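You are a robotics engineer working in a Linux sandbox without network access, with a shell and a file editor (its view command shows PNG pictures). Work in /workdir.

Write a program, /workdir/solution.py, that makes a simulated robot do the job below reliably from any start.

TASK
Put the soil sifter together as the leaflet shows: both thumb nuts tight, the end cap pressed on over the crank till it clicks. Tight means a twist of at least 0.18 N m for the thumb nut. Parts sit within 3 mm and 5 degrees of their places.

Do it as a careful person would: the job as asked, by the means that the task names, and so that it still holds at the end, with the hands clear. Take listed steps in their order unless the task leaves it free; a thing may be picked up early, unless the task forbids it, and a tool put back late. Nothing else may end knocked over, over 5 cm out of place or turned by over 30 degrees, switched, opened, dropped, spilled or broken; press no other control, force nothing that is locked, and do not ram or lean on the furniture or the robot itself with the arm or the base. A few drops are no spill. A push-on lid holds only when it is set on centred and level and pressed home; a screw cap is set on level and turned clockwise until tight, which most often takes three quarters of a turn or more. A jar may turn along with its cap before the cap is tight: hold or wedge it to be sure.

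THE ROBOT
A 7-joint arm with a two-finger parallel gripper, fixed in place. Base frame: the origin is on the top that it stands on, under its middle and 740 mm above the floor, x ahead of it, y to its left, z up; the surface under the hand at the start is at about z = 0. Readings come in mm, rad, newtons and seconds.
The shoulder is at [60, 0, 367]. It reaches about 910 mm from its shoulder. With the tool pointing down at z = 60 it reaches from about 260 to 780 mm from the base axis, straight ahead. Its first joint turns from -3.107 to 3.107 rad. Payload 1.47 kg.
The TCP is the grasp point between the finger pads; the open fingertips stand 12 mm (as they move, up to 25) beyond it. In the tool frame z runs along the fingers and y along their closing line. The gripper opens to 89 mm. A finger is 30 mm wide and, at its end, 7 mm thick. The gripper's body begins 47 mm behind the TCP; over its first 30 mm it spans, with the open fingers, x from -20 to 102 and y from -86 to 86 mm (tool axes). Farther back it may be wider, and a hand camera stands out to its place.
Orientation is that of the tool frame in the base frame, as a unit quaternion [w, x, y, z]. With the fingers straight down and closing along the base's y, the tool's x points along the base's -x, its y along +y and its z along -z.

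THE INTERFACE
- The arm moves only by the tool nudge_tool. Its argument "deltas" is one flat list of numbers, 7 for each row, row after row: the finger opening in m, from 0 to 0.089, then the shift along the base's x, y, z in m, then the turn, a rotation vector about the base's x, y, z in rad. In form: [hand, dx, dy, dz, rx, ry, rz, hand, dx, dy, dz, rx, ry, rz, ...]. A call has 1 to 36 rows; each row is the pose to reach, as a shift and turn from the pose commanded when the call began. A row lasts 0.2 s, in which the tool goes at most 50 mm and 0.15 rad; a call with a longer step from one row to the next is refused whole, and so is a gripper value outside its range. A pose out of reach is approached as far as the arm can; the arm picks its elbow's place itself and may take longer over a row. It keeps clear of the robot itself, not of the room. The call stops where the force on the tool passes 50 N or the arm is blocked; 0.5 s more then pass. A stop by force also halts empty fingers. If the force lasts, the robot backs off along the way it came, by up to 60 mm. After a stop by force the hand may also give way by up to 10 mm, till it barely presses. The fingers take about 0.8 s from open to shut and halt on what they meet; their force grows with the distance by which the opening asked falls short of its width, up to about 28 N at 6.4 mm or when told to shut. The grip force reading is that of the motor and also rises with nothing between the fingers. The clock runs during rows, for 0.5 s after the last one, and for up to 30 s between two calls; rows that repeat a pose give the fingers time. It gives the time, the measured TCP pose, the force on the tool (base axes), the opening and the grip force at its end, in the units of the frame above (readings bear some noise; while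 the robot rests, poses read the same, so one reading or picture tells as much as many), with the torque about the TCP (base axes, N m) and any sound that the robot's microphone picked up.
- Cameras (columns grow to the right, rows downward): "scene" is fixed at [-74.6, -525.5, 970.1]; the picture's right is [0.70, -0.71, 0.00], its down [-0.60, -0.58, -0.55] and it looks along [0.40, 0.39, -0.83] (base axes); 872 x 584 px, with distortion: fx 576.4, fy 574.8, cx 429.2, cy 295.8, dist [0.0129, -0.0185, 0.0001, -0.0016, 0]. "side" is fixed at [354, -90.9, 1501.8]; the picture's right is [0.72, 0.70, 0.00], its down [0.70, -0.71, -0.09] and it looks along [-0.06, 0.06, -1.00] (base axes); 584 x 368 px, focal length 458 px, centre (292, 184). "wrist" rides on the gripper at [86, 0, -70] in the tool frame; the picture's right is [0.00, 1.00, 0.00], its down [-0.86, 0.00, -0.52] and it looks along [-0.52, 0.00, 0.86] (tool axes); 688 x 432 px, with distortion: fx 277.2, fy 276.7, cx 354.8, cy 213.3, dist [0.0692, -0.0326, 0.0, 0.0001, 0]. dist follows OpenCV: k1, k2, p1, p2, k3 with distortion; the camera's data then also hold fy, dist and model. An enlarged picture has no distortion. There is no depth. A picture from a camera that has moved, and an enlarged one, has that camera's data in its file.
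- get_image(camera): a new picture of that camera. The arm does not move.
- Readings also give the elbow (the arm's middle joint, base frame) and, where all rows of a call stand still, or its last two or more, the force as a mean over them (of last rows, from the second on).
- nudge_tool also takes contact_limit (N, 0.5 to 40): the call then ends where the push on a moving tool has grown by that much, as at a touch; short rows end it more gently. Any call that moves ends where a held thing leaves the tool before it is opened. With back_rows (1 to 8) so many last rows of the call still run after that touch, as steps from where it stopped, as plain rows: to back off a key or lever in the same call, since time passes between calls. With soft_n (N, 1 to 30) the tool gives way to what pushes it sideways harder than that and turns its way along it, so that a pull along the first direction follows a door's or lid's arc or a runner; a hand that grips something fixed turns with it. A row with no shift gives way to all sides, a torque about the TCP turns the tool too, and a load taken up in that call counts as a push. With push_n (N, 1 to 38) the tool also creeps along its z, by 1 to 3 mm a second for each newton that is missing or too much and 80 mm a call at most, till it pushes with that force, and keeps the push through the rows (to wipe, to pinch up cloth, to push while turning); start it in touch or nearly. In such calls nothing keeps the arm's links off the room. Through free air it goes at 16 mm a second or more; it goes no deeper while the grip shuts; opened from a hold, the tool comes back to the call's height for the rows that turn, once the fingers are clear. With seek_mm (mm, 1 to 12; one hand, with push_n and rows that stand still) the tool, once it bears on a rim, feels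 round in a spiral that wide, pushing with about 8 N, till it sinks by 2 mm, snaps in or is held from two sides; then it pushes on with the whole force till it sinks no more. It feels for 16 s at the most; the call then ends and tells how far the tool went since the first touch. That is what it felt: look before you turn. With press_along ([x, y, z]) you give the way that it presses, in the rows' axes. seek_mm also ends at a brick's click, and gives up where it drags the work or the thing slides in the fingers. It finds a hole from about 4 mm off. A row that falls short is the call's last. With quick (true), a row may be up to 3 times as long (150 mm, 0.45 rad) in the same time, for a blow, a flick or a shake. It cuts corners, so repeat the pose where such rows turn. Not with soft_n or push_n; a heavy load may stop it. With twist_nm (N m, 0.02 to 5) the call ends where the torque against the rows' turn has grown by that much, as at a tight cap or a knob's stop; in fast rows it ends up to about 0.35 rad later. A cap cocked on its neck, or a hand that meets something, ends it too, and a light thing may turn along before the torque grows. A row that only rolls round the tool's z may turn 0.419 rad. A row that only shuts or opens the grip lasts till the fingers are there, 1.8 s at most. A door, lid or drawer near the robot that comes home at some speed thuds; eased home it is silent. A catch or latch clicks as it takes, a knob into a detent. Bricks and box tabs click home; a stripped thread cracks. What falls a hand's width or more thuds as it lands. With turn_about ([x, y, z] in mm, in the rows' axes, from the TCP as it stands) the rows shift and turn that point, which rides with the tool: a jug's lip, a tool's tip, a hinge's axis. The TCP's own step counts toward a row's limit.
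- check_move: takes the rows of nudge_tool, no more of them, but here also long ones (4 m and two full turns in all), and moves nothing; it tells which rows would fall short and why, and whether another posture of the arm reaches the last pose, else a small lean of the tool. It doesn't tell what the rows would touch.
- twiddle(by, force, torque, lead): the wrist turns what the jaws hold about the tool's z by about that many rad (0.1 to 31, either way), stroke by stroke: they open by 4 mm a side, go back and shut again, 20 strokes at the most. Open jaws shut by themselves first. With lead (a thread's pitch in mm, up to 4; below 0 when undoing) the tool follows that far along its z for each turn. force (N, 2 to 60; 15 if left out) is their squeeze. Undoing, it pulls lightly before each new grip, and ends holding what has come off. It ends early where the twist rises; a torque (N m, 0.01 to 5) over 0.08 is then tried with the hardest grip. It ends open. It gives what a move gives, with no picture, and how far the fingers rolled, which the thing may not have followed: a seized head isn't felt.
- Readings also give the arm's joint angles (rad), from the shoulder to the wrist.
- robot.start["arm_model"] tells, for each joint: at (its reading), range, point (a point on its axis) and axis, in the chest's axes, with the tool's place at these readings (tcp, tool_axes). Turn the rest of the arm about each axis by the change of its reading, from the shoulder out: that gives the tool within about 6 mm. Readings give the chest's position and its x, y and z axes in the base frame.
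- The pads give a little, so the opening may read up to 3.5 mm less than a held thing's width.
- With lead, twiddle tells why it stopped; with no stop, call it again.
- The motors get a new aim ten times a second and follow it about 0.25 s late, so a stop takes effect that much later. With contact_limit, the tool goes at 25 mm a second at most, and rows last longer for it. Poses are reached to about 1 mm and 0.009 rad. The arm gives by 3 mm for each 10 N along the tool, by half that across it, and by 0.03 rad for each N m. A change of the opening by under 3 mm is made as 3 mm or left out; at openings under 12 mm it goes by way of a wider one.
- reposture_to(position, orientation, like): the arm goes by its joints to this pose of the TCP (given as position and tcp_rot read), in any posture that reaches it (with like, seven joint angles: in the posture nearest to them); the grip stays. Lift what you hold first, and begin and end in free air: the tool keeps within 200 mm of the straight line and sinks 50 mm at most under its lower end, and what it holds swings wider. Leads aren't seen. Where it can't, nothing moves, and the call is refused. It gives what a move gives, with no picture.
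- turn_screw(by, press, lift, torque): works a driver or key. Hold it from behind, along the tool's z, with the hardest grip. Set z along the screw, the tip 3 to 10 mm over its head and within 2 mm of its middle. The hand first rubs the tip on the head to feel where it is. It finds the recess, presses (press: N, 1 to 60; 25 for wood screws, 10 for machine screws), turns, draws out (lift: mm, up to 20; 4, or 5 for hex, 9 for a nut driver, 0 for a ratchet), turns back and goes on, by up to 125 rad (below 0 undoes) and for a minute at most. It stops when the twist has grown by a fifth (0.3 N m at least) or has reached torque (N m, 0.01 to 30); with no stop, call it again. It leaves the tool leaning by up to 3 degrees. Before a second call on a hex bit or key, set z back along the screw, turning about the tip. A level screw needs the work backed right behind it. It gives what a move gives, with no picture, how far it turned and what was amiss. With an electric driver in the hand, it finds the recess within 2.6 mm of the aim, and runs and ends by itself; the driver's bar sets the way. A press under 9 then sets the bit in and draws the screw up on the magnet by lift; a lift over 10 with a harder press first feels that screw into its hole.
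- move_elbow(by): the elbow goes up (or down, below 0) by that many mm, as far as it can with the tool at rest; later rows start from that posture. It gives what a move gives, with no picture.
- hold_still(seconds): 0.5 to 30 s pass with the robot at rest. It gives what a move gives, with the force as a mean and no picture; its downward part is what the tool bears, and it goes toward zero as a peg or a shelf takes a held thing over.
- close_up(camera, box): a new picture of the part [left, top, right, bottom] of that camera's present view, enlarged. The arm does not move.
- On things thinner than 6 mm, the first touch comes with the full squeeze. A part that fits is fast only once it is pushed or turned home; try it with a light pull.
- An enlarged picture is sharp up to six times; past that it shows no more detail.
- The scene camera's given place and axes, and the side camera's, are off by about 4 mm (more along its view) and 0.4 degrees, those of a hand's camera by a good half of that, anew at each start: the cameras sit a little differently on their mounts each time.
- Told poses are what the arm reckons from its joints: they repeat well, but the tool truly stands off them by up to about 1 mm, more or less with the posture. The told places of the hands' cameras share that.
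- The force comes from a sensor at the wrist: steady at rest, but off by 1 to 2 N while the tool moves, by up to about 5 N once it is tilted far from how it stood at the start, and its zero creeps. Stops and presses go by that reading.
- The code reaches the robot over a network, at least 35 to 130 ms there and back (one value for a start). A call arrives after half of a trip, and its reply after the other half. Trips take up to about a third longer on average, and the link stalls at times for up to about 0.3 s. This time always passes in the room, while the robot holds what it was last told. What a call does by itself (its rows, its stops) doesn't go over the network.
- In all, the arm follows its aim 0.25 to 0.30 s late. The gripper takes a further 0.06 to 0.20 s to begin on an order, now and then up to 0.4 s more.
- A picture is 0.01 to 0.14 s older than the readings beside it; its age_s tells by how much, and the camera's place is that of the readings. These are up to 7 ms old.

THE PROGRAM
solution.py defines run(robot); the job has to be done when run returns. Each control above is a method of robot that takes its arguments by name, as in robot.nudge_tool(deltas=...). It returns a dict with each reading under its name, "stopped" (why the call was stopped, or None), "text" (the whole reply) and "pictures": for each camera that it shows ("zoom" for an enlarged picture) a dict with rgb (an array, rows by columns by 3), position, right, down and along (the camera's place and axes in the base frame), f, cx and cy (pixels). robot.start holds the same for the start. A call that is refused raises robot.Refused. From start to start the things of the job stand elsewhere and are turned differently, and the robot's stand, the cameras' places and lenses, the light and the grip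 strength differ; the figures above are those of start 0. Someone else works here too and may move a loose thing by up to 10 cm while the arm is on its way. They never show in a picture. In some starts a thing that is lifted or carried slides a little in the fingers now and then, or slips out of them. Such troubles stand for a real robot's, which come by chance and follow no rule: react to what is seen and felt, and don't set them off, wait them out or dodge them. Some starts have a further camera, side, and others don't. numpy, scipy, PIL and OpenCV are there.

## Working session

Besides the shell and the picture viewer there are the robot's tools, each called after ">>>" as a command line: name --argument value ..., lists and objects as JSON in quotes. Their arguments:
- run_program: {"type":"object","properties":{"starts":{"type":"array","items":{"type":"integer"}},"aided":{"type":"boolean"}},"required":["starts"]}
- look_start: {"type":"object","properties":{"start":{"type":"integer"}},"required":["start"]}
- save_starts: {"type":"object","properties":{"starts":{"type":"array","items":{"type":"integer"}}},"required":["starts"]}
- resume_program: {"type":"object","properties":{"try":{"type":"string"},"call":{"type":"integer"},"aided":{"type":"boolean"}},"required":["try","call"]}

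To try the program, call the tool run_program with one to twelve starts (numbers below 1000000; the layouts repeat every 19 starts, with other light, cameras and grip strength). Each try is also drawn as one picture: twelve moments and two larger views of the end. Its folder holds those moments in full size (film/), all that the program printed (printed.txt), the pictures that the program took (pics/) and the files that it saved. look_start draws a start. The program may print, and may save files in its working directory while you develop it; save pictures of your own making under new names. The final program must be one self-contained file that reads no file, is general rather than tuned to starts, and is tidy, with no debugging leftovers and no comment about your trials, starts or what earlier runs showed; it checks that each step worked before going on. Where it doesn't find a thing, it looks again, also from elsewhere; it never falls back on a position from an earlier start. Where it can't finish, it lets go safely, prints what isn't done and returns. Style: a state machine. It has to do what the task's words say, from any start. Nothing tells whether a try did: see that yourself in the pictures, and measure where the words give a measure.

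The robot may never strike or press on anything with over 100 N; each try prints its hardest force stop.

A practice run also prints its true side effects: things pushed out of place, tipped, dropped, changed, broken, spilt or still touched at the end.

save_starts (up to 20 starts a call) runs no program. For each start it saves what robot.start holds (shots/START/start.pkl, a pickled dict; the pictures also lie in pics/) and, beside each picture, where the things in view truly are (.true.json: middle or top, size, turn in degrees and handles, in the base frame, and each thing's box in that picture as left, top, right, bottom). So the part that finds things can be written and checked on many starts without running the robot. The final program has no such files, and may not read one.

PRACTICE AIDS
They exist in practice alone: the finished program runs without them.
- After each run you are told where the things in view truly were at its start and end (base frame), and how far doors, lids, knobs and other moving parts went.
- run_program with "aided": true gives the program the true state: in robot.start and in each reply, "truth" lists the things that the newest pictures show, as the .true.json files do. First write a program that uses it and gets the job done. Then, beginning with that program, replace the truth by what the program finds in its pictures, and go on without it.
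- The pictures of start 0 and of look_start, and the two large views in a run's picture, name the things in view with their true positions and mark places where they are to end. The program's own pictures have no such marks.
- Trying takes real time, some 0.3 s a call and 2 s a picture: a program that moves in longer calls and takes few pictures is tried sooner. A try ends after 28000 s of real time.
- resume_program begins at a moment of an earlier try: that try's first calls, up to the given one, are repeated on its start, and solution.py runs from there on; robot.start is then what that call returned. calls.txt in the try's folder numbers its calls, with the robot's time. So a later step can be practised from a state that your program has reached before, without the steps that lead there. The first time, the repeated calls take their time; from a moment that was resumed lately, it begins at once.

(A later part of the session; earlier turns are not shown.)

```bash
cd /workdir && cmp solution.py runs/044_start494/solution.py && echo "solution.py is the tested file" && python -c "import ast;ast.parse(open('solution.py').read())" && echo "final twists (logged batch):" && grep -h -B1 "\-> True" runs/042_start*/log.txt | grep -o "Tz [-0-9.]*" | awk '{print $2}' | sort -n | tr '\n' ' ' && echo && echo "true tilts at the end (logged batch):" && for d in runs/042_start*; do grep TRUTH $d/log.txt | tail -1 | grep -o " t[0-9]*" | tr -d 't' | sort -n | tail -1; done | tr '\n' ' '; python - <<'E'
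import glob,cv2,numpy as np,os
ims=[]
for d in sorted(glob.glob('/workdir/runs/044_start*')):
    fs=sorted(glob.glob(d+'/pics/*zoom*.png'),key=lambda f:int(os.path.basename(f).split('_')[0]))
    im=cv2.resize(cv2.imread(fs[-1]),(344,216)); cv2.putText(im,d[-3:],(5,20),0,0.7,(0,255,255),2); ims.append(im)
cv2.imwrite('/tmp/ends.png',np.vstack([np.hstack(ims[i:i+4]) for i in (0,4,8)]))
E
```

```text
solution.py is the tested file
final twists (logged batch):
0.21 0.28 0.3 0.31 0.31 0.31 0.32 0.32 0.33 0.33 0.35 0.35 0.37 0.39 0.39 0.4 0.4 0.4 0.41 0.41 0.41 0.43 0.45 0.46 
true tilts at the end (logged batch):
 4  3  3  3  3  3  3  4  4  4  3  3 
```

View /tmp/ends.png

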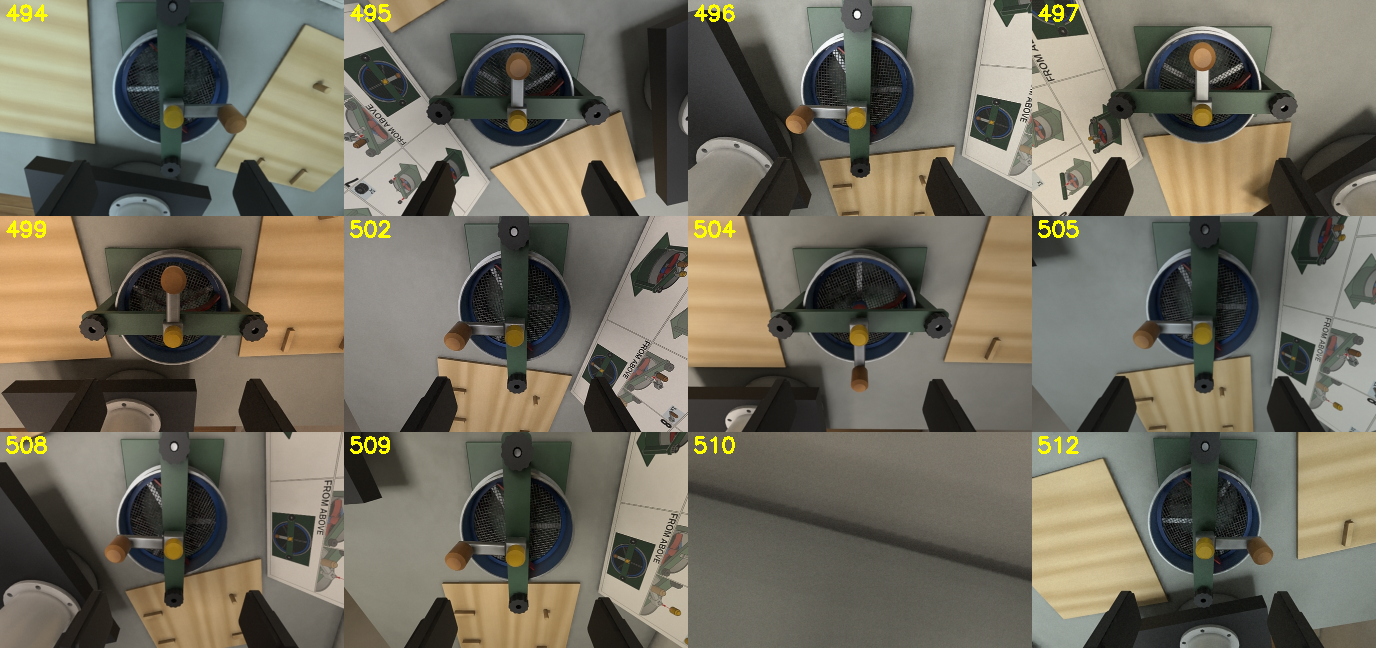

